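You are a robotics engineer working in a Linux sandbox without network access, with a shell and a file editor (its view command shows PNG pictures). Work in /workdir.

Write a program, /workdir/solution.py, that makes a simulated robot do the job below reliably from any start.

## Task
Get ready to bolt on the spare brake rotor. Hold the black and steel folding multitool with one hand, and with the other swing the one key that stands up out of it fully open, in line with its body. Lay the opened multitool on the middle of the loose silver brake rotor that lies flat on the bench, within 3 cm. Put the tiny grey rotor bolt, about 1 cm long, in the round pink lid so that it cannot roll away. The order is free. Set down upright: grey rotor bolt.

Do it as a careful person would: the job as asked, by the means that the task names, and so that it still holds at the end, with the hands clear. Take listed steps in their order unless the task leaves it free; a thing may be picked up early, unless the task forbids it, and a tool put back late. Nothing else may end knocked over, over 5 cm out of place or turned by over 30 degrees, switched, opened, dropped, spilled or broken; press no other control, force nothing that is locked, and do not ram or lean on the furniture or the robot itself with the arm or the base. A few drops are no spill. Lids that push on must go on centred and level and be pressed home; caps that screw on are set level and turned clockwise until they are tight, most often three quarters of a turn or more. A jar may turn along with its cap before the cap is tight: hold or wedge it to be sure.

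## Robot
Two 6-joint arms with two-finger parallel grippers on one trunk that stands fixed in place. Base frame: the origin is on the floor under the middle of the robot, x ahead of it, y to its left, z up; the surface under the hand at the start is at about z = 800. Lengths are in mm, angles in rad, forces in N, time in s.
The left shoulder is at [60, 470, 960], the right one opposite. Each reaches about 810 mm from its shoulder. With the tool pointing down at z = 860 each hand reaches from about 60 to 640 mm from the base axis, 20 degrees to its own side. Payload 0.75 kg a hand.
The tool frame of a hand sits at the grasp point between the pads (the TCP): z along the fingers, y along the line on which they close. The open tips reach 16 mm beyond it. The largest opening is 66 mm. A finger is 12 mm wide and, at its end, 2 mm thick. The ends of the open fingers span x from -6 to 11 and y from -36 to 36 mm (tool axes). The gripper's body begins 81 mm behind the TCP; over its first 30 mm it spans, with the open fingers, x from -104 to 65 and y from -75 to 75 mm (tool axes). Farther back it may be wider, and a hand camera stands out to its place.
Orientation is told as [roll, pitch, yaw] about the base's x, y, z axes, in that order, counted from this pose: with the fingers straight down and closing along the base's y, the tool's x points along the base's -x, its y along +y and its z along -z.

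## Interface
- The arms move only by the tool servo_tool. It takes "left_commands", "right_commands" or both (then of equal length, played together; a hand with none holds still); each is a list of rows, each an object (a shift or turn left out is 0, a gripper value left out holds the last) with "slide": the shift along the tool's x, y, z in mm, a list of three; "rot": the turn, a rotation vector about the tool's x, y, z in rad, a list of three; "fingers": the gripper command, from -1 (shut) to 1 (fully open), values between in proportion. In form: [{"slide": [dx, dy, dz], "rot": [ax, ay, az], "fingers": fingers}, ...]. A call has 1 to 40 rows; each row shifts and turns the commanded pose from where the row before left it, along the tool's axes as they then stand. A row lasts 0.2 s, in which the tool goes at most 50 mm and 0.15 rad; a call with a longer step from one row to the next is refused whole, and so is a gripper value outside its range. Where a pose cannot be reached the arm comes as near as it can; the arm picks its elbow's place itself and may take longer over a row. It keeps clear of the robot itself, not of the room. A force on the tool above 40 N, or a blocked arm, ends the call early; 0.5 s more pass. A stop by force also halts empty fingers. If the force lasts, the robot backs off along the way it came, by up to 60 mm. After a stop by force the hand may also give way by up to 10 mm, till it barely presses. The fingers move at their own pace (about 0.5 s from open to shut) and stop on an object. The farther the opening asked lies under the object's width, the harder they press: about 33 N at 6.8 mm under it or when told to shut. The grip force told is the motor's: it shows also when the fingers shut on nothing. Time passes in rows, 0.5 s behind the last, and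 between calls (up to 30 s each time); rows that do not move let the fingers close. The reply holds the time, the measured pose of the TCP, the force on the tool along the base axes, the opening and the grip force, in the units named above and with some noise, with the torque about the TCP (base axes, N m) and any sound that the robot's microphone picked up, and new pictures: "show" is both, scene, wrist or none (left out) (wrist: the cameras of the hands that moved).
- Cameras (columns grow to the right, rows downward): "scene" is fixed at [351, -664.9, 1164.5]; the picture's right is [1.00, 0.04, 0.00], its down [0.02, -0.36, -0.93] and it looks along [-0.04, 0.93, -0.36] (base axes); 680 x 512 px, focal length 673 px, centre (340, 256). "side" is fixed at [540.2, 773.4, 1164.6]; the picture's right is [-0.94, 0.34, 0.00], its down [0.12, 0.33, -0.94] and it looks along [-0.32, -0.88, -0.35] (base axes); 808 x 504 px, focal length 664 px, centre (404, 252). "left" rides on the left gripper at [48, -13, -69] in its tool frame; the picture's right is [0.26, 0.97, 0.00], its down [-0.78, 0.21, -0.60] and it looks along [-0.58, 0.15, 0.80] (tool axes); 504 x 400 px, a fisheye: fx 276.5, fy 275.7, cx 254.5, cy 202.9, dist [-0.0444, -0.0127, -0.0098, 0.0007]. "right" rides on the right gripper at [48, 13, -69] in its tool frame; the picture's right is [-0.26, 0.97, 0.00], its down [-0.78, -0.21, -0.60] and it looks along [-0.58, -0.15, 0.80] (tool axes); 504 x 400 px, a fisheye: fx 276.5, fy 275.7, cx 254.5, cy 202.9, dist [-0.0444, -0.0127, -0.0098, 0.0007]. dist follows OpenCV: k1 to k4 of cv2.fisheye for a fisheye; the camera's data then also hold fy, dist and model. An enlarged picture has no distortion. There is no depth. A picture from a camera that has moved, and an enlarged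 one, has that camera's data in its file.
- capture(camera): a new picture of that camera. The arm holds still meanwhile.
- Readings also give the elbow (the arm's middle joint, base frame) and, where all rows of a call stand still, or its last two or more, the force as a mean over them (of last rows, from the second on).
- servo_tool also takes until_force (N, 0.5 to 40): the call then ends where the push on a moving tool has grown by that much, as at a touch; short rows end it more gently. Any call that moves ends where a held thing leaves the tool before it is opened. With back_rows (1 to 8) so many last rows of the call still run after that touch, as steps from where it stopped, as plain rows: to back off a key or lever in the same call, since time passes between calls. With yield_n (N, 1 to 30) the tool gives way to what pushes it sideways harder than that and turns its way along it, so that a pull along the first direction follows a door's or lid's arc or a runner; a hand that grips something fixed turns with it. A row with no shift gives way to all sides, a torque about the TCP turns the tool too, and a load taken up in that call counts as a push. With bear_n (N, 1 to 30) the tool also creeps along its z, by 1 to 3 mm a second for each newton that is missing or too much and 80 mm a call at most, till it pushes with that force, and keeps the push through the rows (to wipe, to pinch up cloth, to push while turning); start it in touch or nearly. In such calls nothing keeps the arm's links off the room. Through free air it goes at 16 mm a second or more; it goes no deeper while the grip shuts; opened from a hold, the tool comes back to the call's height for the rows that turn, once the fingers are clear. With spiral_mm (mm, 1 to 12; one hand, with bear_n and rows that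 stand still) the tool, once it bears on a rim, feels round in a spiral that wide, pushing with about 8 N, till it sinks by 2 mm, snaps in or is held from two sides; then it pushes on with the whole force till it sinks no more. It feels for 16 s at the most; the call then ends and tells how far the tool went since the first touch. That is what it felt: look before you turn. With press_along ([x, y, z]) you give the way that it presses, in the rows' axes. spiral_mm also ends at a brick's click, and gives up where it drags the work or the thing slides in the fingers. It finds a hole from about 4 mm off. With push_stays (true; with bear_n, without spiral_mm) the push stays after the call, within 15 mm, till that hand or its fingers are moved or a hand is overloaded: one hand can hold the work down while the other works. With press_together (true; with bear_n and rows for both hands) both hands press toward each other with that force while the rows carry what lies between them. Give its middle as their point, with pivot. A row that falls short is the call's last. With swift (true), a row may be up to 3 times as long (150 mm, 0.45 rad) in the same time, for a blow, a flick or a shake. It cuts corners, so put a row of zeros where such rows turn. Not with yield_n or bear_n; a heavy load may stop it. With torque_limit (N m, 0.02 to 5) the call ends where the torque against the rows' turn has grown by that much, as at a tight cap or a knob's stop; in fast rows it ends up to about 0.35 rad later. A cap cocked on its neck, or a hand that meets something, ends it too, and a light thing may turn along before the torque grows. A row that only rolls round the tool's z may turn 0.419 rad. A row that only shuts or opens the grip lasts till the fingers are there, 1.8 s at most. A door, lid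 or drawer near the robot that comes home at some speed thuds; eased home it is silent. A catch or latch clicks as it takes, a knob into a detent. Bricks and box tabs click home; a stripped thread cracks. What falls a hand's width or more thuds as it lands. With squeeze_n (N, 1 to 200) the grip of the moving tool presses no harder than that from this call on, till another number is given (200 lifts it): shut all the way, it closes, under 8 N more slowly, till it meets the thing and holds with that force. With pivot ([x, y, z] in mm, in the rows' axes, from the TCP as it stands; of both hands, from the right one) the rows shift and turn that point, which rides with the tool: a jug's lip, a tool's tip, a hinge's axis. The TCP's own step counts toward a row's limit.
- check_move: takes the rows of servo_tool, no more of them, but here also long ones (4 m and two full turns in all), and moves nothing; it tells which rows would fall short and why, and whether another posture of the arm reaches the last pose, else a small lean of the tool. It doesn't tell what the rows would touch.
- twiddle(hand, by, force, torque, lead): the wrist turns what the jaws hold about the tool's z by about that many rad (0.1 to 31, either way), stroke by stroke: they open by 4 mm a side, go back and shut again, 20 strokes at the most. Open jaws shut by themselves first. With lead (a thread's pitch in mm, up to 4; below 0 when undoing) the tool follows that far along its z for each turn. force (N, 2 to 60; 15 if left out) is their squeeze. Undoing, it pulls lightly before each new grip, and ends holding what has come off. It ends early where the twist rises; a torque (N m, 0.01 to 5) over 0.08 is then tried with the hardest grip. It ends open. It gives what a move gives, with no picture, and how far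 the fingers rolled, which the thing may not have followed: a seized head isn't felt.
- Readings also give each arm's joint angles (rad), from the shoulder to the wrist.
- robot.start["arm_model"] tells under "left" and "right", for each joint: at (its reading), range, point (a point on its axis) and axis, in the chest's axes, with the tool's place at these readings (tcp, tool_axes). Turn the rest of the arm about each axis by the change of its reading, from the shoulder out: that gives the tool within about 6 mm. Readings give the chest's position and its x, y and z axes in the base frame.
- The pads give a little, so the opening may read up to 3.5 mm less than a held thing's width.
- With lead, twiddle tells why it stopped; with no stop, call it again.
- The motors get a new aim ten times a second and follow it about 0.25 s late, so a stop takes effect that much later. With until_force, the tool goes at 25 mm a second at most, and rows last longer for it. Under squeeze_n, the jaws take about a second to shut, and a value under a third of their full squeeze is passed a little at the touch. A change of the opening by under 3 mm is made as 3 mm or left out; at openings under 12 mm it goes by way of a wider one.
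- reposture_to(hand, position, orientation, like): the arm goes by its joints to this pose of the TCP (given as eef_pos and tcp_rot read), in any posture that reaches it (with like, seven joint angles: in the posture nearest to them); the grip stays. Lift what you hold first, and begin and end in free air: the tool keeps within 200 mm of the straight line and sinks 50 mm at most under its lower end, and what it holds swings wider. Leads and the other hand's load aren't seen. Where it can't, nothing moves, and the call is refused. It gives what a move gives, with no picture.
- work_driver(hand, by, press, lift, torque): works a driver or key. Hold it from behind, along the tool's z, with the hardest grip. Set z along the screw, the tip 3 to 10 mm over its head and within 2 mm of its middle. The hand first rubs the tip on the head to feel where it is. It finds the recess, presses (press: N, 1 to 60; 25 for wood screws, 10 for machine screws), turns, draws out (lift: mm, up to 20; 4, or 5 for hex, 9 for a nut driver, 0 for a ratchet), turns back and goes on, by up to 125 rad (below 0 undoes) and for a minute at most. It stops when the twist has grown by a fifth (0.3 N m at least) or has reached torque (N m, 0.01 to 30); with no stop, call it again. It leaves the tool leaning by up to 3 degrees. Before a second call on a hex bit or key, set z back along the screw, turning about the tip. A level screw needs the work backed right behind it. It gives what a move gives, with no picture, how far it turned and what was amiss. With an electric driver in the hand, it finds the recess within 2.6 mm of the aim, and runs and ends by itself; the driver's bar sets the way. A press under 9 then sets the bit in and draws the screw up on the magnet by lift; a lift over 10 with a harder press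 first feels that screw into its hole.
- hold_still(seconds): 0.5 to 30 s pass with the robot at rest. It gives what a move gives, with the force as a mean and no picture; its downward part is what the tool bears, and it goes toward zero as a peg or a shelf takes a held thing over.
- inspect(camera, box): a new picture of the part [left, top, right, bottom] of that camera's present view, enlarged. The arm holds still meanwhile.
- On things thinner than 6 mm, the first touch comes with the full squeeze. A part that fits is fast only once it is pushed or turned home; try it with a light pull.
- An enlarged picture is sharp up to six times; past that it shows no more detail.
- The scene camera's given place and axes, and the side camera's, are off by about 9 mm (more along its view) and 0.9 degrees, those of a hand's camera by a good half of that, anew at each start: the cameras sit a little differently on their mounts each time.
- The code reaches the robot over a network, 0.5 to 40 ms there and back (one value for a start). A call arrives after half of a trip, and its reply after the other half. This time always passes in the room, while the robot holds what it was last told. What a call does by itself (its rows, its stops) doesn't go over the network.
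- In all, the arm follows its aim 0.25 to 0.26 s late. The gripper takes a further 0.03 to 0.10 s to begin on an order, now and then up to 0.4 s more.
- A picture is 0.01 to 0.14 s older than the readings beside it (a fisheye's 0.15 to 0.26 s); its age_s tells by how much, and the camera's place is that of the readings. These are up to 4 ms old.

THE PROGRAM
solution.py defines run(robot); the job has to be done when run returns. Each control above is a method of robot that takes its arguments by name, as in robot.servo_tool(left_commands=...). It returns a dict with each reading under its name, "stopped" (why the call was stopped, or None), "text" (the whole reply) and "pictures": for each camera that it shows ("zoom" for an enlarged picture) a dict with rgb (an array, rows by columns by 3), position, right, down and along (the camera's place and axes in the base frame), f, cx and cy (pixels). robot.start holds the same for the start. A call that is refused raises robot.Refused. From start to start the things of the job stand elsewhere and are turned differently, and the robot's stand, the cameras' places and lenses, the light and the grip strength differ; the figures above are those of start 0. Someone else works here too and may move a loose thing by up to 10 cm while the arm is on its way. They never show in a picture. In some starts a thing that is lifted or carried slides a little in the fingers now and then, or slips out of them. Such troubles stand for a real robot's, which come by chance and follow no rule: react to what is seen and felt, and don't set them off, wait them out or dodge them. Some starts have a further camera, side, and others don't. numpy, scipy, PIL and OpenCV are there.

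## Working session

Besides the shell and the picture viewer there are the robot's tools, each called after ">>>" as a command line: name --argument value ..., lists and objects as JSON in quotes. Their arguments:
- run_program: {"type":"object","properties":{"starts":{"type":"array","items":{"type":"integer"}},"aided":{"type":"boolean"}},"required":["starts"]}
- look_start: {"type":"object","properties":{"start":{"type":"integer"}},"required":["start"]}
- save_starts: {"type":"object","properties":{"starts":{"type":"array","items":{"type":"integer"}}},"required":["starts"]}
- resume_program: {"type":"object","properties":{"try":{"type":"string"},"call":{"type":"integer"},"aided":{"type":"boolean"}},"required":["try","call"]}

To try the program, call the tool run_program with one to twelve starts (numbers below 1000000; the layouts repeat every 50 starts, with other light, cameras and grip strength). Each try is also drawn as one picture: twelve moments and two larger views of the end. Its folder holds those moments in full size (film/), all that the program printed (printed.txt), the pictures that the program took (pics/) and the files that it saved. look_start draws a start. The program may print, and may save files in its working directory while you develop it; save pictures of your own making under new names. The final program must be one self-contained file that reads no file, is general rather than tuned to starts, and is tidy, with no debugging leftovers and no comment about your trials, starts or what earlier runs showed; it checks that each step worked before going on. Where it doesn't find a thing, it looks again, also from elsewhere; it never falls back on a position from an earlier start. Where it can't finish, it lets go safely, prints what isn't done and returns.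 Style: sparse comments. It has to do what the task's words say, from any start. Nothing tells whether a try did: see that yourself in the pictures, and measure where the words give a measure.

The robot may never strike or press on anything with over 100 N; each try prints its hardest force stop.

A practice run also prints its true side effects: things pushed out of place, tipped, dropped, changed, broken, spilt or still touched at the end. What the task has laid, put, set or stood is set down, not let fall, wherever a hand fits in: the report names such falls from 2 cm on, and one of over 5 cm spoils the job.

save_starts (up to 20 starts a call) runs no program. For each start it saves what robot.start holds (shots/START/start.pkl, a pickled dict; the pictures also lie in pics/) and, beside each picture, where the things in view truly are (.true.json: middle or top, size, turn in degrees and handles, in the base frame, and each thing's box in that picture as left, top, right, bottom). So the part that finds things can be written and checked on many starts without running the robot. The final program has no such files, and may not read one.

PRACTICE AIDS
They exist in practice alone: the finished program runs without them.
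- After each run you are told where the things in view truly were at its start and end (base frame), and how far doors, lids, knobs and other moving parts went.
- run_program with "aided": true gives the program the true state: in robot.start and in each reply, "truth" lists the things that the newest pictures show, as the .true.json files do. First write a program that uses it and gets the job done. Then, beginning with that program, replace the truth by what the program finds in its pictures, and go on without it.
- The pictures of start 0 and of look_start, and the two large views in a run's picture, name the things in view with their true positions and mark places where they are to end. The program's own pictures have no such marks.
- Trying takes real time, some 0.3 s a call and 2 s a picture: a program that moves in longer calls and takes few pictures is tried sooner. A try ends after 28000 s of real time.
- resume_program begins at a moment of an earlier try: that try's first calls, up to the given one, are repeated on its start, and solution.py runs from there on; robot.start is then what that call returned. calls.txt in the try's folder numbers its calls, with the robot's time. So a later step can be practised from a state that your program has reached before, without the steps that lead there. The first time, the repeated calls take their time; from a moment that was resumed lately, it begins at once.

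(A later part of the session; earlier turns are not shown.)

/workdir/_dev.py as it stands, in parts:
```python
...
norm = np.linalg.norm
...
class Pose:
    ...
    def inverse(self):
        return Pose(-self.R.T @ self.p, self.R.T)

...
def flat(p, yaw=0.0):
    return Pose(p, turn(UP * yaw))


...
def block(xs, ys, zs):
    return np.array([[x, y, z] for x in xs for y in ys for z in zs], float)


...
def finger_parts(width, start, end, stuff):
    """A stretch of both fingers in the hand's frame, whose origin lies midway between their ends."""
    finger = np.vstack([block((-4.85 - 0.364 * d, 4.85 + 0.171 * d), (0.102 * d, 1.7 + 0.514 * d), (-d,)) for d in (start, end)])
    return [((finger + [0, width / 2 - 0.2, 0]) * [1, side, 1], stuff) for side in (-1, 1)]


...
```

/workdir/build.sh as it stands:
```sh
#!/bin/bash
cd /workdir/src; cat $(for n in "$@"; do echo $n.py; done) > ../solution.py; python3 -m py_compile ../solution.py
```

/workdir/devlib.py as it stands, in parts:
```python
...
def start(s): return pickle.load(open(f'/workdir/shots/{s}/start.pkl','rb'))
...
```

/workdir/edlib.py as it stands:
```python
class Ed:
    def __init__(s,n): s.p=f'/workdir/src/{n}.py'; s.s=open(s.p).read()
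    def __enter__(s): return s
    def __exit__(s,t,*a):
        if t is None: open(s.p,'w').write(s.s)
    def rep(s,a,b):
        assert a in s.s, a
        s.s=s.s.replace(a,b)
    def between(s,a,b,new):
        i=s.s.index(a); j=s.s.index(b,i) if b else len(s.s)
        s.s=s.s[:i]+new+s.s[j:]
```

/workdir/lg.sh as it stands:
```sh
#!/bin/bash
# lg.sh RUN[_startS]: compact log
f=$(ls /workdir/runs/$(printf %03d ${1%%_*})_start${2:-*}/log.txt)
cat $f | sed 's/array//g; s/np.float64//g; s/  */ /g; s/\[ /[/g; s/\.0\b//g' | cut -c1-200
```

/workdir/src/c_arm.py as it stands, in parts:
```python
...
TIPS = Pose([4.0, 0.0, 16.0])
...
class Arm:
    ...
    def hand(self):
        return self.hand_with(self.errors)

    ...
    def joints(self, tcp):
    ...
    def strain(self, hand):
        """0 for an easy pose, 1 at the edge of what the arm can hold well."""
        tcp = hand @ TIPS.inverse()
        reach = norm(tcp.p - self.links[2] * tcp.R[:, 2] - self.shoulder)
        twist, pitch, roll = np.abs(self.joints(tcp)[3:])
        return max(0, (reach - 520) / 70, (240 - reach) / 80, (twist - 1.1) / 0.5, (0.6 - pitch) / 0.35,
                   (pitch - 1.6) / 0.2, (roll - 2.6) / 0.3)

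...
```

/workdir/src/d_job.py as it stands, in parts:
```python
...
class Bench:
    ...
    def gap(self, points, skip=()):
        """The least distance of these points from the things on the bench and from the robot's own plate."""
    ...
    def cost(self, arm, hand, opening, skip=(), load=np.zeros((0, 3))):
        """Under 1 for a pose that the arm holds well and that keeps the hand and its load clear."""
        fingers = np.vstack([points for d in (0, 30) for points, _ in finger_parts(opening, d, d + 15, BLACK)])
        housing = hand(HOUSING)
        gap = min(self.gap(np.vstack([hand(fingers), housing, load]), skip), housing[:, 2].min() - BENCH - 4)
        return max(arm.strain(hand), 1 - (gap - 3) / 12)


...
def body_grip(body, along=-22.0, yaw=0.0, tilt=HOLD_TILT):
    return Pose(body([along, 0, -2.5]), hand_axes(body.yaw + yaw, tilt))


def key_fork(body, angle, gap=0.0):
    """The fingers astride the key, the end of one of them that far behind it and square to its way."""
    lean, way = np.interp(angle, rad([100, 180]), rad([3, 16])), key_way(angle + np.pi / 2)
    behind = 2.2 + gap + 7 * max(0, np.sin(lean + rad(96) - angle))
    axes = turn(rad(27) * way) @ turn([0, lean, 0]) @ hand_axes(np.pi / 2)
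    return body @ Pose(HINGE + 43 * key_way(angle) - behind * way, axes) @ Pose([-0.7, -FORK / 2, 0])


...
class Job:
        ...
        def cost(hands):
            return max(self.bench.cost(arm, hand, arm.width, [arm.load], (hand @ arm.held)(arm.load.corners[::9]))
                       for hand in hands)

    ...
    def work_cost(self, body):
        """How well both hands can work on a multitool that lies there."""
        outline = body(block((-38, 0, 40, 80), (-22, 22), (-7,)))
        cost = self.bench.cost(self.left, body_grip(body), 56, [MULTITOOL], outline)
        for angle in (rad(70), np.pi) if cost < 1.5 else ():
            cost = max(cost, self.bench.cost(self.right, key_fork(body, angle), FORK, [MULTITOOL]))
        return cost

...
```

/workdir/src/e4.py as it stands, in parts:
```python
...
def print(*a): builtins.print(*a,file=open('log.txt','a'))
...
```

```bash
cd /workdir && cat > t10.py <<'E'
from vlib import *
class R: pass
r=R(); r.start=start(13)
J=M.Job(r)
b=J.bench
print({k.name:(v.p) for k,v in b.known.items()})
rad=np.radians
def terms(arm,hand,opening,skip):
    tcp = hand @ M.TIPS.inverse()
    reach = M.norm(tcp.p - arm.links[2] * tcp.R[:, 2] - arm.shoulder)
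    q=arm.joints(tcp)
    fingers = np.vstack([points for d in (0, 30) for points, _ in M.finger_parts(opening, d, d + 15, M.BLACK)])
    housing = hand(M.HOUSING)
    return f"strain {arm.strain(hand):.2f} reach {reach:.0f} wrist {q[3:]} gapf {b.gap(hand(fingers),skip):.0f} gaph {b.gap(housing,skip):.0f} low {housing[:,2].min()-800:.0f} cost {b.cost(arm,hand,opening,skip):.2f}"
for p,yaw in (([460,-60,807],-90),([455,17,807],-90),([420,60,807],-90),([460,100,807],-90),([460,0,807],-70),([460,0,807],-110)):
    body=M.flat(p,rad(yaw))
    print(p,yaw,J.work_cost(body))
    print('  L',terms(J.left,M.body_grip(body),56,[M.MULTITOOL]))
    for a in (70,100,140,180):
        print('  R',a,terms(J.right,M.key_fork(body,rad(a)),18,[M.MULTITOOL]))
E
python3 t10.py; cat runs/021*/printed.txt; ls runs/021*
```

```text
{'pink lid': array([310.59, -59.4 , 800.  ]), 'brake rotor': array([418.75, 203.75, 800.  ]), 'multitool': array([448.84,  33.15, 807.  ]), 'bolt': array([457.34, -81.86, 808.6 ])}
[460, -60, 807] -90 0.2953909151309956
  L strain 0.30 reach 541 wrist [-0.84  0.74  1.37] gapf 17 gaph 38 low 24 cost 0.30
  R 70 strain 0.00 reach 500 wrist [-0.37  0.8   0.89] gapf 27 gaph 76 low 92 cost 0.00
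  R 100 strain 0.00 reach 483 wrist [-0.46  0.8   1.19] gapf 31 gaph 77 low 93 cost 0.00
  R 140 strain 0.00 reach 467 wrist [-0.25  0.72  1.26] gapf 24 gaph 74 low 86 cost 0.00
  R 180 strain 0.00 reach 472 wrist [0.19 0.76 0.97] gapf 27 gaph 63 low 68 cost 0.00
[455, 17, 807] -90 1.860104869405288
  L strain 0.00 reach 488 wrist [-1.    0.72  1.66] gapf 45 gaph 22 low 24 cost 0.00
  R 70 strain 0.53 reach 557 wrist [-0.35  1.01  0.92] gapf 44 gaph 76 low 92 cost 0.53
  R 100 strain 0.28 reach 540 wrist [-0.43  0.98  1.22] gapf 31 gaph 77 low 93 cost 0.28
  R 140 strain 0.00 reach 519 wrist [-0.26  0.88  1.35] gapf 15 gaph 70 low 86 cost 0.00
  R 180 strain 0.00 reach 517 wrist [0.12 0.86 1.15] gapf -7 gaph 56 low 68 cost 1.86
[420, 60, 807] -90 1.4266095312828473
  L strain 0.08 reach 435 wrist [-1.14  0.67  1.86] gapf 19 gaph 22 low 24 cost 0.08
  R 70 strain 0.77 reach 574 wrist [-0.36  1.11  0.99] gapf 44 gaph 80 low 92 cost 0.77
  R 100 strain 0.53 reach 557 wrist [-0.44  1.08  1.28] gapf 35 gaph 81 low 93 cost 0.53
  R 140 strain 0.17 reach 532 wrist [-0.29  0.94  1.45] gapf 19 gaph 74 low 86 cost 0.17
  R 180 strain 0.05 reach 523 wrist [0.09 0.87 1.28] gapf 4 gaph 52 low 68 cost 0.91
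[460, 100, 807] -90 1.5472211565175273
  L strain 0.00 reach 449 wrist [-1.07  0.77  1.88] gapf -1 gaph 22 low 24 cost 1.32
  R 70 strain 1.55 reach 628 wrist [-0.33  1.29  0.89] gapf 43 gaph 80 low 92 cost 1.55
  R 100 strain 1.30 reach 611 wrist [-0.39  1.32  1.14] gapf 59 gaph 81 low 93 cost 1.30
  R 140 strain 0.96 reach 587 wrist [-0.25  1.17  1.36] gapf 46 gaph 74 low 86 cost 0.96
  R 180 strain 0.85 reach 580 wrist [0.08 1.1  1.29] gapf 32 gaph 52 low 68 cost 0.85
[460, 0, 807] -70 1.7178313373623464
  L strain 0.66 reach 465 wrist [-1.06  0.37  1.4 ] gapf 25 gaph 22 low 24 cost 0.66
  R 70 strain 0.26 reach 539 wrist [-0.18  0.83  0.45] gapf 40 gaph 76 low 92 cost 0.26
  R 100 strain 0.05 reach 524 wrist [-0.27  0.79  0.73] gapf 31 gaph 77 low 93 cost 0.05
  R 140 strain 0.03 reach 522 wrist [-0.07  0.82  0.79] gapf 15 gaph 70 low 86 cost 0.03
  R 180 strain 0.39 reach 547 wrist [0.23 1.03 0.69] gapf 12 gaph 59 low 68 cost 0.39
[460, 0, 807] -110 1.5929158899924134
  L strain 0.49 reach 554 wrist [-0.83  1.11  1.69] gapf 48 gaph 24 low 24 cost 0.49
  R 70 strain 0.63 reach 564 wrist [-0.43  1.17  1.28] gapf 34 gaph 79 low 92 cost 0.63
  R 100 strain 0.40 reach 548 wrist [-0.49  1.17  1.57] gapf 31 gaph 81 low 93 cost 0.40
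  R 140 strain 0.00 reach 513 wrist [-0.37  0.98  1.79] gapf 15 gaph 74 low 86 cost 0.00
  R 180 strain 0.00 reach 486 wrist [-0.02  0.76  1.64] gapf -3 gaph 56 low 68 cost 1.49
Not done: the opened multitool on the rotor, because it did not come out as it should.
calls.txt
film
film.png
log.txt
pics
printed.txt
solution.py
views.pkl
```

```bash
cd /workdir && python3 - <<'E'
from edlib import Ed
with Ed('d_job') as e:
    e.rep("outline = body(block((-38, 0, 40, 80), (-22, 22), (-7,)))","outline = body(block(np.arange(-38, 90, 14), (-22, 0, 22), (-7,)))")
E
./build.sh a_geom b_view c_arm d_job z_spy
```

```text
(no output)
```

>>> run_program --starts '[13]' --aided true

```text
start 13: the program ran to its end; ended at 611 s after 469 calls; force stops 0; side effects: none; picture: runs/022_start13/film.png
truly, at the start (base frame, mm): folding multitool middle [455.0, 17.0, 807.0], turned -90.0 degrees; star key middle [463.0, -9.0, 821.0], turned to 70.0 degrees (shut 0.0, open 180.0); slotted brake rotor middle [426.0, 185.0, 801.0], turned -38.0 degrees; spare bolt middle [464.0, -95.0, 805.0], turned -66.0 degrees; pink lid top [316.0, -74.0, 802.0], turned -88.0 degrees; pink tub lid middle [316.0, -74.0, 806.0], turned -88.0 degrees; four millimetre key middle [447.0, 32.0, 807.0], turned to -0.0 degrees (shut 0.0, open 180.0); five millimetre key middle [458.0, 30.0, 807.0], turned to -0.0 degrees (shut 0.0, open 180.0); thinnest hex key middle [469.0, 39.0, 807.0], turned to -0.0 degrees (shut 0.0, open 180.0); three millimetre key middle [441.0, -2.0, 807.0], turned to -0.0 degrees (shut 0.0, open 180.0); cross-head key middle [452.0, -1.0, 807.0], turned to -0.0 degrees (shut 0.0, open 180.0)
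truly, at the end (base frame, mm): folding multitool middle [427.0, 190.0, 809.0], turned -87.0 degrees; star key middle [437.0, 144.0, 809.0], turned to 180.0 degrees (shut 0.0, open 180.0); slotted brake rotor middle [426.0, 185.0, 801.0], turned -38.0 degrees; spare bolt middle [304.0, -95.0, 807.0], turned 126.0 degrees; pink lid top [317.0, -73.0, 802.0], turned -88.0 degrees; four millimetre key middle [418.0, 205.0, 809.0], turned to -0.0 degrees (shut 0.0, open 180.0); thinnest hex key middle [439.0, 212.0, 809.0], turned to -0.0 degrees (shut 0.0, open 180.0); five millimetre key middle [429.0, 202.0, 809.0], turned to -0.0 degrees (shut 0.0, open 180.0); three millimetre key middle [414.0, 170.0, 809.0], turned to -0.0 degrees (shut 0.0, open 180.0); cross-head key middle [425.0, 172.0, 809.0], turned to -0.0 degrees (shut 0.0, open 180.0); pink tub lid middle [317.0, -73.0, 806.0], turned -88.0 degrees; pink rag middle [624.0, -424.0, 816.0], its own corners [[625.0, -274.0, 803.0], [603.0, -524.0, 803.0], [605.0, -567.0, 806.0], [737.0, -359.0, 808.0]], 38% lying open; green star driver middle [380.0, 829.0, 806.0], turned -90.0 degrees
truly, parts that move: star key turns from 0 (shut) to 180 (open) degrees: 70 at the start, 70 to 180 on the way, 180 at the end; four millimetre key turns from 0 (shut) to 180 (open) degrees: -0 at the start, -0 to -0 on the way, -0 at the end; five millimetre key turns from 0 (shut) to 180 (open) degrees: -0 at the start, -0 to -0 on the way, -0 at the end; thinnest hex key turns from 0 (shut) to 180 (open) degrees: -0 at the start, -0 to -0 on the way, -0 at the end; three millimetre key turns from 0 (shut) to 180 (open) degrees: -0 at the start, -0 to -0 on the way, -0 at the end; cross-head key turns from 0 (shut) to 180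 (open) degrees: -0 at the start, -0 to -0 on the way, -0 at the end; pliers handle turns from 0 (shut) to 32 (open) degrees: 0 at the start, 0 to 0 on the way, 0 at the end
```

View /workdir/runs/022_start13/film.png

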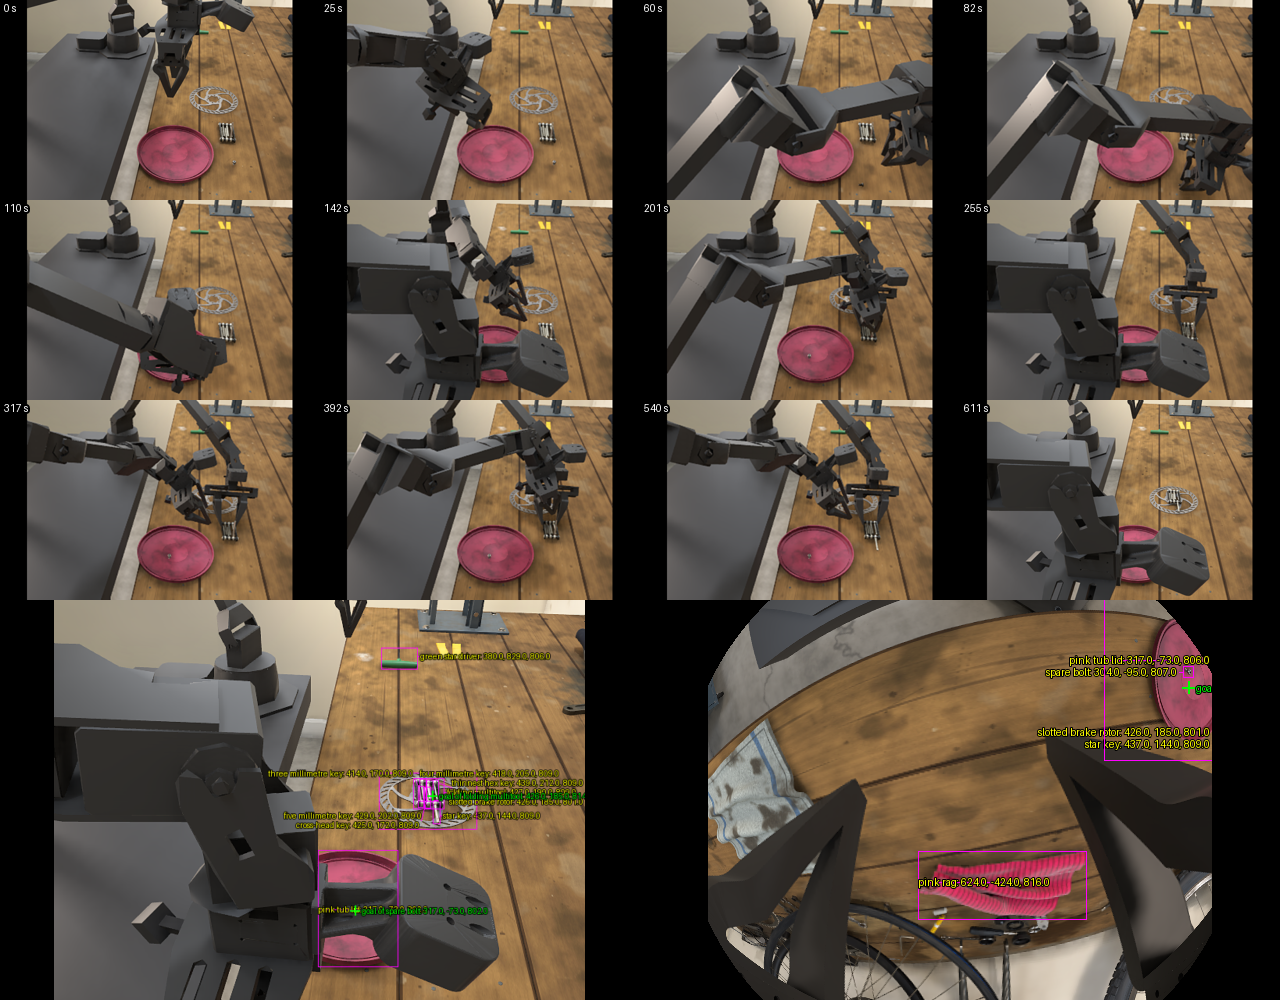

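```bash
cd /workdir; cat runs/022*/printed.txt; ./lg.sh 22 | grep -v -e search -e '^ #' -e ' fit' | cut -c1-190 | sed 's/ err \[.*//' 
```

```text
BOLT_STEP #0 t0
FIND #3 t9 right pink lid
 SPOT right pink lid (([314.5, -76.6, 800. ]), 0, 0) true [316, -74, 806] yaw -88 tilt 0
 SPOT right pink lid (([319.7, -78.5, 800. ]), 0, 0) true [316, -74, 806] yaw -88 tilt 0
 SPOT right pink lid (([322.5, -74.5, 800. ]), 0, 0) true [316, -74, 806] yaw -88 tilt 0
 SPOT right pink lid (([322.8, -75.7, 800. ]), 0, 0) true [316, -74, 806] yaw -88 tilt 0
FIND #11 t22 right pink lid
 SPOT right pink lid (([324.8, -72.7, 800. ]), 0, 0) true [316, -74, 806] yaw -88 tilt 0
FIND #13 t25 right bolt
 SPOT right bolt (([471.2, -96.2, 808.6]), 3, 0) true [464, -95, 805] yaw -66 tilt 0
PLAN_BOLT #16 t28 right [471.2 -96.2 808.6]
 -> plan_bolt [0.74, 0.26]
 SPOT right bolt (([470.6, -97.5, 808.6]), 3, 0) true [464, -95, 805] yaw -66 tilt 0
PLAN_BOLT #19 t31 right [470.6 -97.5 808.6]
 -> plan_bolt [0.74, 0.26]
 SPOT right bolt None true [428, -164, 803] yaw 49 tilt 74
TROUBLE the bolt is no longer where it was
RECOVER #22 t34
BOLT_STEP #26 t44
FIND #26 t44 right pink lid
 SPOT right pink lid (([324.8, -73.4, 800. ]), 0, 0) true [316, -74, 806] yaw -88 tilt 0
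FIND #28 t48 right bolt
 SPOT right bolt None true [428, -164, 803] yaw 49 tilt 74
 SPOT right bolt (([438.8, -164.2, 804.7]), -5, 74) true [428, -164, 803] yaw 49 tilt 74
PLAN_BOLT #32 t50 right [438.8 -164.2 804.7]
 -> plan_bolt [-0.09, -0.35]
 SPOT right bolt (([438. , -166.4, 804.7]), -9, 74) true [428, -164, 803] yaw 49 tilt 74
PLAN_BOLT #38 t58 right [438. -166.4 804.7]
 -> plan_bolt [-0.16, -0.35]
 SPOT right bolt (([437.8, -166.5, 804.7]), -9, 74) true [428, -164, 803] yaw 49 tilt 74
 SPOT right bolt (([437.2, -166.5, 804.7]), -8, 74) true [428, -164, 803] yaw 49 tilt 74
FEEL_FLOOR #46 t65 [435.2 -166.2 801.7] 800
 SPOT right bolt (([436.9, -166.4, 804.7]), -8, 74) true [428, -164, 803] yaw 49 tilt 74
TAKE #61 t82 right bolt [436.9 -166.4 804.7] 
CARRY #62 t84 right [312.2 -90.2 807.5]
 HELD v23 [0.64] change [4.2 -0.7 -0.6] [-0.5 -3.9 -0.1] [-3.1 -0.7 0.5] at [312.8 -86.7 829.5] 102 5 true [306, -88, 827] yaw 126 tilt 9
 SPOT right pink lid (([320.9, -77.4, 800. ]), 0, 0) true [316, -74, 806] yaw -88 tilt 0
CARRY #67 t92 right [308.6 -98.4 808.8]
 HELD v26 [0.66] change [0.7 -0.1 -0.2] [-0.7 0.2 0.2] [-3.1 -0.7 0.5] at [310. -94. 834.6] 103 4.8 true [303, -96, 832] yaw 127 tilt 8
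 SPOT right pink lid (([320.8, -75. , 800. ]), 0, 0) true [316, -74, 806] yaw -88 tilt 0
PUT_DOWN #71 t94 right [308.5 -96. 808.8]
 -> bolt_step None
BOLT_STEP #81 t107
FIND #81 t107 right pink lid
 SPOT right pink lid (([325.6, -71.7, 800. ]), 0, 0) true [317, -73, 806] yaw -88 tilt 0
FIND #84 t113 right bolt
 SPOT right bolt (([310.5, -93.9, 810.6]), 13, 0) true [304, -95, 807] yaw 126 tilt 0
 -> bolt_step True
MULTITOOL_STEP #87 t115
FIND #90 t122 left brake rotor
 SPOT left brake rotor (([434.4, 179.5, 800. ]), 1, 0) true [426, 185, 801] yaw -38 tilt 0
 SPOT left brake rotor (([431.6, 178.6, 800. ]), 0, 0) true [426, 185, 801] yaw -38 tilt 0
 SPOT left brake rotor (([433. , 178.6, 800. ]), 0, 0) true [426, 185, 801] yaw -38 tilt 0
 SPOT left brake rotor (([432.5, 176.5, 800. ]), 0, 0) true [426, 185, 801] yaw -38 tilt 0
FIND #98 t135 left multitool
 SPOT left multitool (([461.3, 7.7, 807. ]), -91, 0) true [455, 17, 807] yaw -90 tilt 0 key 70
 SPOT left multitool (([458.6, 8. , 807. ]), -91, 0) true [455, 17, 807] yaw -90 tilt 0 key 70
 key v41 70 clarity 0.94 body yaw -91 true [455, 17, 807] yaw -90 tilt 0 key 70
FIND #107 t150 left brake rotor
 SPOT left brake rotor (([434.4, 177.7, 800. ]), 0, 0) true [426, 185, 801] yaw -38 tilt 0
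 SPOT left multitool (([459.1, 8.6, 807. ]), -91, 0) true [455, 17, 807] yaw -90 tilt 0 key 70
 SPOT left multitool (([458.8, 8.9, 807. ]), -91, 0) true [455, 17, 807] yaw -90 tilt 0 key 70
 SPOT left multitool (([458.7, 8.8, 807. ]), -90, 0) true [455, 17, 807] yaw -90 tilt 0 key 70
TAKE #118 t166 left multitool [458.7 8.8 807. ] 
SWING_KEY #119 t169
 SPOT right multitool (([462.7, 15.3, 807. ]), -91, 0) true [456, 16, 807] yaw -91 tilt 0 key 70
 key v49 70 clarity 0.98 body yaw -91 true [456, 16, 807] yaw -91 tilt 0 key 70
STROKE #125 t178 1.22
 SPOT right multitool (([463.6, 14.4, 807. ]), -90, 0) true [456, 17, 807] yaw -91 tilt 0 key 70
 SPOT right multitool (([463.2, 14.1, 807. ]), -90, 0) true [456, 17, 807] yaw -91 tilt 0 key 70
TROUBLE the right hand does not get to its place
RECOVER #143 t199
MULTITOOL_STEP #149 t217
FIND #149 t217 left multitool
 SPOT left multitool (([464.2, 11.9, 807. ]), -91, 0) true [459, 21, 807] yaw -90 tilt 0 key 70
 SPOT left multitool (([462.3, 12.4, 807. ]), -91, 0) true [459, 21, 807] yaw -90 tilt 0 key 70
 key v57 70 clarity 0.95 body yaw -91 true [459, 21, 807] yaw -90 tilt 0 key 70
FIND #158 t233 left brake rotor
 SPOT left brake rotor (([433.8, 178.4, 800. ]), 0, 0) true [426, 185, 801] yaw -38 tilt 0
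 SPOT left multitool (([462.7, 12.7, 807. ]), -91, 0) true [459, 21, 807] yaw -90 tilt 0 key 70
 SPOT left multitool (([462.7, 12.7, 807. ]), -90, 0) true [459, 21, 807] yaw -90 tilt 0 key 70
 SPOT left multitool (([462.5, 12.7, 807. ]), -91, 0) true [459, 21, 807] yaw -90 tilt 0 key 70
TAKE #172 t252 left multitool [462.5 12.7 807. ] 
SWING_KEY #173 t255
 SPOT right multitool (([466. , 18.5, 807. ]), -89, 0) true [460, 20, 807] yaw -90 tilt 0 key 70
 key v65 70 clarity 0.97 body yaw -89 true [460, 20, 807] yaw -90 tilt 0 key 70
STROKE #180 t265 1.22
 SPOT right multitool (([467.2, 17.9, 807. ]), -89, 0) true [460, 20, 807] yaw -90 tilt 0 key 70
 SPOT right multitool (([465.2, 17.9, 807. ]), -89, 0) true [460, 20, 807] yaw -90 tilt 0 key 70
 STEP v69 aim 78 seen 70 (0.79) share 0.7 behind [2.1 -5.7 5.4] force [1. -2.9 2.7] body [468.2 19.9 806.9] -89 0.5 true [462, 23, 807] yaw -89 tilt 0 key 70.5 Fl [4 -2 12]
 STEP v70 aim 86 seen 70 (0.82) share 0.67 behind [1.7 -5. 0.3] force [1.9 -5.4 2.8] body [468.6 19.2 806.2] -89 0.6 true [462, 23, 807] yaw -89 tilt 0 key 70.5 Fl [4 -2 12]
 STEP v71 aim 94 seen 70 (0.84) share 0.68 behind [-1.2 0.5 2.4] force [1.3 -5.1 4. ] body [468.8 19.8 806.9] -88 0.6 true [462, 23, 807] yaw -89 tilt 0 key 70.5 Fl [5 -3 12]
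 STEP v72 aim 102 seen 70 (0.84) share 0.68 behind [3.9 1.5 4.4] force [3.3 -4.3 6. ] body [468.8 19.6 807.1] -88 1.1 true [462, 23, 807] yaw -88 tilt 1 key 70.5 Fl [4 -3 13]
 STEP v73 aim 110 seen 68 (0.82) share 0.81 behind [-6.8 -3.1 -8.5] force [0. -5.9 1.8] body [468.7 19.8 806.3] -88 1.7 true [462, 23, 807] yaw -89 tilt 0 key 70.5 Fl [3 0 13]
 STEP v74 aim 118 seen 69 (0.81) share 0.62 behind [-0.3 -0.1 -1.4] force [0. -5.9 1.1] body [468.1 20.6 806.1] -88 1.1 true [462, 23, 807] yaw -89 tilt 0 key 70.5 Fl [3 -1 13]
 STEP v75 aim 126 seen 69 (0.81) share 0.62 behind [2.9 1.1 0.8] force [1.5 -5.4 1.5] body [468.4 20.3 806.1] -89 0.9 true [462, 23, 807] yaw -89 tilt 0 key 70.5 Fl [4 -1 12]
 STEP v76 aim 134 seen 68 (0.84) share 0.78 behind [1.3 0.5 0.2] force [2.1 -5.1 1.6] body [468.6 20.1 806.4] -89 1.5 true [462, 23, 807] yaw -89 tilt 0 key 70.5 Fl [4 -2 13]
 STEP v77 aim 142 seen 67 (0.83) share 0.74 behind [-5.5 2.2 -0.1] force [0. -4. 1.5] body [467.9 20.4 807.1] -89 2.1 true [462, 23, 807] yaw -89 tilt 0 key 70.5 Fl [3 0 12]
 STEP v78 aim 150 seen 65 (0.81) share 0.71 behind [3.4 0.5 -0.4] force [1.7 -3.8 1.3] body [468. 19.9 807.7] -89 3.3 true [462, 23, 807] yaw -89 tilt 0 key 70.5 Fl [3 -1 12]
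 STEP v79 aim 158 seen 64 (0.85) share 0.7 behind [-5.6 -0.1 0.5] force [0. -3.8 1.6] body [467.1 20.7 807.9] -88 3.6 true [462, 23, 807] yaw -89 tilt 0 key 70.5 Fl [3 0 13]
 STEP v80 aim 166 seen 62 (0.85) share 0.66 behind [2.7 2.1 -1.1] force [1.4 -2.8 1.1] body [467.6 20.1 808.8] -88 4.8 true [462, 23, 807] yaw -89 tilt 0 key 70.5 Fl [2 0 12]
 STEP v81 aim 174 seen 61 (0.72) share 0.68 behind [-0.7 0.2 0.9] force [1. -2.7 1.5] body [466.9 19.6 809.3] -88 5.5 true [462, 23, 807] yaw -89 tilt 0 key 70.5 Fl [2 -1 12]
 STEP v82 aim 182 seen 59 (0.69) share 0.62 behind [4.9 0.7 -1.2] force [3.5 -2.3 0.9] body [466.5 20. 809.5] -87 7.1 true [462, 23, 807] yaw -89 tilt 0 key 70.5 Fl [2 -1 12]
 STEP v83 aim 186 seen 56 (0.76) share 0.63 behind [6.4 3.3 -1. ] force [6.7 -0.7 0.4] body [467.5 19.8 809.5] -88 7.9 true [462, 23, 807] yaw -89 tilt 0 key 70.5 Fl [2 -1 12]
 STEP v84 aim 186 seen 54 (0.72) share 0.6 behind [6.2 2.9 -1.1] force [9.8 0.8 -0.2] body [467.4 19.9 809.5] -88 8.4 true [462, 23, 807] yaw -89 tilt 0 key 70.5 Fl [3 -1 12]
 SPOT right multitool (([466.5, 20.9, 807. ]), -89, 0) true [461, 23, 807] yaw -89 tilt 0 key 70.5
 key v87 70 clarity 0.97 body yaw -89 true [461, 23, 807] yaw -89 tilt 0 key 70.5
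STROKE #235 t320 1.22
 SPOT right multitool (([469.2, 20.7, 807. ]), -89, 0) true [461, 23, 807] yaw -89 tilt 0 key 70.5
 SPOT right multitool (([468.5, 20.5, 807. ]), -89, 0) true [461, 23, 807] yaw -89 tilt 0 key 70.5
 STEP v91 aim 78 seen 71 (0.78) share 0.72 behind [1.7 -6.2 4.2] force [0.9 -3.1 2.1] body [470.5 23. 806.7] -89 0.5 true [463, 26, 807] yaw -89 tilt 0 key 70.9 Fl [5 -2 12]
 STEP v92 aim 86 seen 71 (0.85) share 0.7 behind [-2.7 -3.6 -0.4] force [0. -4.9 1.9] body [471.1 22.5 807. ] -88 0.9 true [464, 26, 808] yaw -88 tilt 1 key 71.1 Fl [6 -2 13]
 STEP v93 aim 94 seen 70 (0.83) share 0.72 behind [-0.5 -1.7 2.3] force [0. -5.8 3. ] body [471. 22.6 806.9] -87 1.3 true [464, 26, 808] yaw -88 tilt 1 key 71.1 Fl [7 -3 13]
 STEP v94 aim 102 seen 71 (0.82) share 0.74 behind [3. 1.7 4.7] force [1.5 -4.9 5.4] body [471.2 22.8 807.1] -87 1.5 true [464, 26, 808] yaw -87 tilt 1 key 71.1 Fl [6 -3 12]
 STEP v95 aim 110 seen 68 (0.82) share 0.79 behind [-11.6 -3.5 -13.6] force [0. -6. -1.4] body [468.9 24.5 806.2] -88 2 true [463, 26, 807] yaw -89 tilt 0 key 71.1 Fl [4 -1 13]
 SPOT right multitool (([469.9, 24.5, 807. ]), -89, 0) true [463, 26, 807] yaw -89 tilt 0 key 71.1
 key v98 71 clarity 0.97 body yaw -89 true [463, 26, 807] yaw -89 tilt 0 key 71.1
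STROKE #275 t364 1.24
 SPOT right multitool (([471.1, 23.8, 807. ]), -89, 0) true [463, 26, 807] yaw -89 tilt 0 key 71.1
 SPOT right multitool (([469.2, 24.8, 807. ]), -88, 0) true [463, 27, 807] yaw -89 tilt 0 key 71.1
TROUBLE the right hand does not get to its place
RECOVER #296 t388
MULTITOOL_STEP #303 t408
FIND #303 t408 left multitool
 SPOT left multitool (([470.4, 21.3, 807. ]), -89, 0) true [466, 30, 807] yaw -89 tilt 0 key 71.3
 SPOT left multitool (([468.9, 21.1, 807. ]), -90, 0) true [466, 30, 807] yaw -89 tilt 0 key 71.3
 key v106 71 clarity 0.93 body yaw -90 true [466, 30, 807] yaw -89 tilt 0 key 71.3
FIND #312 t424 left brake rotor
 SPOT left brake rotor (([433.4, 178.4, 800. ]), 0, 0) true [426, 185, 801] yaw -38 tilt 0
 SPOT left multitool (([469.5, 21.5, 807. ]), -89, 0) true [466, 30, 807] yaw -89 tilt 0 key 71.3
 SPOT left multitool (([469.2, 21.9, 807. ]), -89, 0) true [466, 30, 807] yaw -89 tilt 0 key 71.3
 SPOT left multitool (([469.2, 21.7, 807. ]), -89, 0) true [466, 30, 807] yaw -89 tilt 0 key 71.3
TAKE #327 t444 left multitool [469.2 21.7 807. ] 
SWING_KEY #328 t447
 SPOT right multitool (([473. , 26.8, 807. ]), -87, 0) true [467, 29, 807] yaw -88 tilt 0 key 71.3
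 key v114 71 clarity 0.96 body yaw -87 true [467, 29, 807] yaw -88 tilt 0 key 71.3
STROKE #334 t456 1.24
 SPOT right multitool (([473.9, 26.6, 807. ]), -87, 0) true [466, 29, 807] yaw -88 tilt 0 key 71.3
 SPOT right multitool (([473.6, 25.9, 807. ]), -87, 0) true [466, 29, 807] yaw -88 tilt 0 key 71.3
 STEP v118 aim 79 seen 71 (0.80) share 0.74 behind [4.4 -1.6 4.4] force [2.2 -0.8 2.2] body [475.8 27.4 806.9] -87 1.2 true [469, 31, 807] yaw -88 tilt 0 key 71.4 Fl [1 0 11]
 STEP v119 aim 87 seen 78 (0.73) share 0.76 behind [5.3 -2.3 2.4] force [4.8 -2. 3.4] body [476.3 27.3 806.6] -87 1.3 true [469, 30, 807] yaw -87 tilt 0 key 79.1 Fl [2 -1 12]
 STEP v120 aim 95 seen 88 (0.85) share 0.7 behind [4.4 -0.3 1.5] force [7. -2.1 4.1] body [475.7 26.4 807.2] -87 1 true [469, 30, 808] yaw -87 tilt 1 key 87.7 Fl [2 -1 13]
 STEP v121 aim 103 seen 95 (0.84) share 0.72 behind [5.4 0.5 3.4] force [9.7 -1.8 5.8] body [475.6 26.3 807.1] -87 0.9 true [469, 29, 808] yaw -87 tilt 1 key 94.4 Fl [4 -2 11]
 STEP v122 aim 111 seen 114 (0.94) share 0.83 behind [-21.6 -3.8 -14.1] force [0. -3.7 -1.2] body [474. 26.6 806.6] -87 2.2 true [468, 29, 808] yaw -88 tilt 0 key 114.8 Fl [1 -1 12]
 SPOT right multitool (([474.3, 27.6, 807. ]), -88, 0) true [468, 29, 808] yaw -88 tilt 0 key 113.4
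 key v125 113 clarity 0.95 body yaw -88 true [468, 29, 808] yaw -88 tilt 0 key 113.4
STROKE #372 t499 1.97
 SPOT right multitool (([475.3, 25.9, 807. ]), -88, 0) true [468, 29, 808] yaw -88 tilt 0 key 113.4
 SPOT right multitool (([472.2, 28. , 807. ]), -88, 0) true [468, 29, 808] yaw -88 tilt 0 key 113.4
 STEP v129 aim 121 seen 114 (0.85) share 0.62 behind [6.2 -2.9 0.9] force [3.1 -1.4 0.5] body [473.2 26.2 806.3] -88 0.6 true [468, 29, 807] yaw -88 tilt 0 key 113.9 Fl [2 -4 11]
 STEP v130 aim 121 seen 114 (0.81) share 0.68 behind [5.1 -0.3 3.3] force [5.6 -1.6 2.1] body [474.7 26.1 806.3] -88 0.6 true [468, 29, 807] yaw -88 tilt 0 key 114 Fl [2 -4 12]
 STEP v131 aim 129 seen 120 (0.85) share 0.62 behind [6.6 0.2 2.4] force [8.9 -1.5 3.3] body [474.7 26.2 806.4] -88 1 true [468, 29, 808] yaw -88 tilt 1 key 119.6 Fl [3 -4 11]
 STEP v132 aim 129 seen 127 (0.89) share 0.63 behind [2.2 -2.5 0.7] force [10.1 -2.8 3.7] body [475. 26.1 806. ] -87 1.5 true [468, 29, 808] yaw -88 tilt 1 key 126.8 Fl [2 -4 11]
 STEP v133 aim 137 seen 137 (0.89) share 0.63 behind [2.3 -6.1 -2. ] force [11.2 -5.8 2.7] body [474.5 25.6 805.2] -87 1.4 true [468, 29, 808] yaw -88 tilt 1 key 136.1 Fl [4 -4 10]
 STEP v134 aim 145 seen 160 (0.98) share 0.75 behind [-7.5 -1.9 0.3] force [7.5 -6. 2.8] body [474.3 26.4 806.4] -87 2.3 true [468, 29, 808] yaw -88 tilt 1 key 158 Fl [2 -2 11]
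 STEP v135 aim 153 seen 160 (0.97) share 0.74 behind [-0.8 -1.7 -0.3] force [7.1 -6. 2.7] body [474.2 26.7 806.8] -87 3.1 true [468, 29, 808] yaw -88 tilt 1 key 158.1 Fl [2 -4 12]
 STEP v136 aim 161 seen 157 (0.97) share 0.76 behind [4.7 1.1 -3.1] force [9.4 -5.4 1.1] body [474.1 26.2 807.3] -87 4.4 true [468, 29, 807] yaw -88 tilt 1 key 158.2 Fl [2 -3 11]
 STEP v137 aim 169 seen 166 (0.93) share 0.72 behind [4.6 1.2 -3.1] force [11.7 -4.8 -0.4] body [473.5 26.1 807.7] -87 4.9 true [468, 29, 808] yaw -88 tilt 1 key 165.9 Fl [2 -3 11]
 STEP v138 aim 177 seen 173 (0.95) share 0.78 behind [1.5 1. -4.9] force [12.5 -4.4 -2.8] body [473.5 26.1 806.9] -88 2 true [468, 29, 807] yaw -88 tilt 0 key 175.9 Fl [2 -4 12]
 STEP v139 aim 185 seen 183 (0.91) share 0.73 behind [6.9 3.1 0.5] force [15.9 -2.8 -2.6] body [473. 26.4 807.9] -87 4.5 true [467, 29, 808] yaw -89 tilt 1 key 180 Fl [2 -2 12]
 STEP v140 aim 185 seen 183 (0.91) share 0.69 behind [4.7 3.2 -0.4] force [18.2 -1.2 -2.8] body [473. 26.4 808.2] -88 4.9 true [467, 29, 808] yaw -89 tilt 1 key 180 Fl [2 -3 12]
 STEP v141 aim 186 seen 183 (0.89) share 0.77 behind [5.9 3.1 0. ] force [21.2 0.4 -2.8] body [473.3 26.4 807.2] -89 2.3 true [467, 29, 808] yaw -89 tilt 1 key 180 Fl [2 -3 12]
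 STEP v142 aim 186 seen 181 (0.80) share 0.74 behind [5.1 2.8 2.3] force [23.7 1.7 -1.6] body [473.4 26.9 806.6] -89 1.2 true [467, 29, 808] yaw -89 tilt 1 key 180 Fl [2 -3 12]
 SPOT right multitool (([473.9, 26.5, 807. ]), -89, 0) true [468, 29, 808] yaw -89 tilt 1 key 180
 key v145 180 clarity 0.97 body yaw -89 true [468, 29, 808] yaw -89 tilt 1 key 180
 HELD v146 [0.67] change [1.8 -0.2 0.5] [-0.8 0.6 -0.1] [-17.8 -0. 12.8] at [471.7 23. 806.7] -89 0.3 true [468, 29, 808] yaw -89 tilt 1 key 180
CARRY #418 t547 left [432.4 206.2 806.1]
 HELD v147 [0.71] change [1.8 -0.2 0.8] [0.4 -0.4 -0.1] [-17.8 -0. 12.8] at [435.5 183.5 833. ] -88 0.6 true [430, 188, 834] yaw -87 tilt 1 key 180
 SPOT left brake rotor (([431.8, 180.6, 800. ]), 0, 0) true [426, 185, 801] yaw -38 tilt 0
CARRY #426 t557 left [430.8 208.3 806.1]
 HELD v150 [0.69] change [1.6 -0.2 0.6] [0.2 -0.6 -0.1] [-17.8 -0. 12.8] at [430.8 185.8 828.6] -88 0.1 true [425, 191, 830] yaw -87 tilt 1 key 180
 SPOT left brake rotor (([431.3, 180.5, 800. ]), 0, 0) true [426, 185, 801] yaw -38 tilt 0
PUT_DOWN #430 t558 left [430.3 208.3 806.1]
 -> multitool_step None
MULTITOOL_STEP #440 t571
FIND #440 t571 left multitool
 SPOT left multitool (([433.5, 183.2, 809. ]), 92, 0) true [427, 190, 809] yaw -87 tilt 0 key 180
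 SPOT left multitool (([432.2, 182.2, 809. ]), -88, 0) true [427, 190, 809] yaw -87 tilt 0 key 180
 key v157 178 clarity 0.78 body yaw -88 true [427, 190, 809] yaw -87 tilt 0 key 180
 SPOT left brake rotor (([431.4, 177.5, 800. ]), 0, 0) true [426, 185, 801] yaw -38 tilt 0
 -> multitool_step True
BOLT_STEP #450 t582
FIND #451 t586 right pink lid
 SPOT right pink lid (([324.9, -74.7, 800. ]), 0, 0) true [317, -73, 806] yaw -88 tilt 0
FIND #453 t590 right bolt
 SPOT right bolt (([310.4, -94.6, 810.6]), 0, 0) true [304, -95, 807] yaw 126 tilt 0
 -> bolt_step True
MULTITOOL_STEP #456 t592
FIND #457 t596 left multitool
 SPOT left multitool (([433.4, 182.8, 809. ]), 92, 0) true [427, 190, 809] yaw -87 tilt 0 key 180
 SPOT left multitool (([432.6, 181.9, 809. ]), -88, 0) true [427, 190, 809] yaw -87 tilt 0 key 180
 key v166 179 clarity 0.80 body yaw -88 true [427, 190, 809] yaw -87 tilt 0 key 180
 SPOT left brake rotor (([431.3, 177. , 800. ]), 0, 0) true [426, 185, 801] yaw -38 tilt 0
 -> multitool_step True
RECOVER #466 t604
```

```bash
cd /workdir && ls -la --time-style=full-iso runs/022_start13 | head -12; ls -la --time-style=full-iso runs/022_start13/pics | sed -n '4,8p;$p'; ls runs/022_start13/pics | wc -l; for r in runs/01[5-9]* runs/02*; do echo $r $(stat -c %y $r/solution.py | cut -c12-19) $(stat -c %y $r/film.png | cut -c12-19) $(wc -l < $r/calls.txt); done; head -30 runs/022_start13/calls.txt; uptime
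```

```text
total 14824
drwxr-xr-x  4 agent agent     4096 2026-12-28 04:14:10.071237475 +0000 .
drwxr-xr-x 26 agent agent     4096 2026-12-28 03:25:34.743130922 +0000 ..
-rw-r--r--  1 agent agent    10097 1970-01-01 00:00:00.000000000 +0000 calls.txt
drwxr-xr-x  2 agent agent     4096 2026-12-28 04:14:10.027237473 +0000 film
-rw-r--r--  1 agent agent  1404293 1970-01-01 00:00:00.000000000 +0000 film.png
-rw-r--r--  1 agent agent    67712 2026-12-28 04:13:10.148519129 +0000 log.txt
drwxr-xr-x  2 agent agent    12288 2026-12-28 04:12:54.581874827 +0000 pics
-rw-r--r--  1 agent agent        0 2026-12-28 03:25:35.313715441 +0000 printed.txt
-rw-r--r--  1 agent agent    58635 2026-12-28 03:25:34.747589335 +0000 solution.py
-rw-r--r--  1 agent agent 13601201 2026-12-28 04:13:10.167235286 +0000 views.pkl
-rw-r--r-- 1 agent agent    274 1970-01-01 00:00:00.000000000 +0000 000_left.json
-rw-r--r-- 1 agent agent 326556 1970-01-01 00:00:00.000000000 +0000 000_left.png
-rw-r--r-- 1 agent agent    277 1970-01-01 00:00:00.000000000 +0000 000_right.json
-rw-r--r-- 1 agent agent 297790 1970-01-01 00:00:00.000000000 +0000 000_right.png
-rw-r--r-- 1 agent agent    196 1970-01-01 00:00:00.000000000 +0000 000_scene.json
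-rw-r--r-- 1 agent agent 325637 1970-01-01 00:00:00.000000000 +0000 514_left.png
344
runs/015_start4 00:39:36 00:00:00 34
runs/016_start13 00:49:15 00:00:00 658
runs/017_start13 02:06:01 00:00:00 126
runs/018_start13 02:20:17 00:00:00 92
runs/018_start49 02:20:17 00:00:00 101
runs/018_start8 02:20:17 00:00:00 96
runs/019_start13 02:35:24 00:00:00 204
runs/020_start13 02:56:37 00:00:00 83
runs/021_start13 03:09:20 00:00:00 173
runs/022_start13 03:25:34 00:00:00 469
1 5.3 s servo_tool
2 9.2 s servo_tool
3 9.3 s inspect
4 10.7 s servo_tool
5 10.7 s capture
6 14.5 s servo_tool
7 14.5 s capture
8 18.1 s servo_tool
9 18.2 s capture
10 21.8 s servo_tool
11 21.8 s capture
12 25.4 s servo_tool
13 25.4 s capture
14 28.2 s servo_tool
15 28.3 s inspect
16 28.4 s inspect
17 30.6 s servo_tool
18 30.7 s inspect
19 30.8 s inspect
20 32.2 s servo_tool
21 34.0 s servo_tool
22 34.0 s inspect
23 36.3 s servo_tool
24 37.8 s servo_tool
25 42.6 s servo_tool
26 43.9 s servo_tool
27 47.7 s servo_tool
28 47.7 s capture
29 50.5 s servo_tool
30 50.5 s inspect
 04:14:39 up  5:16,  0 users,  load average: 0.00, 0.01, 0.00
```

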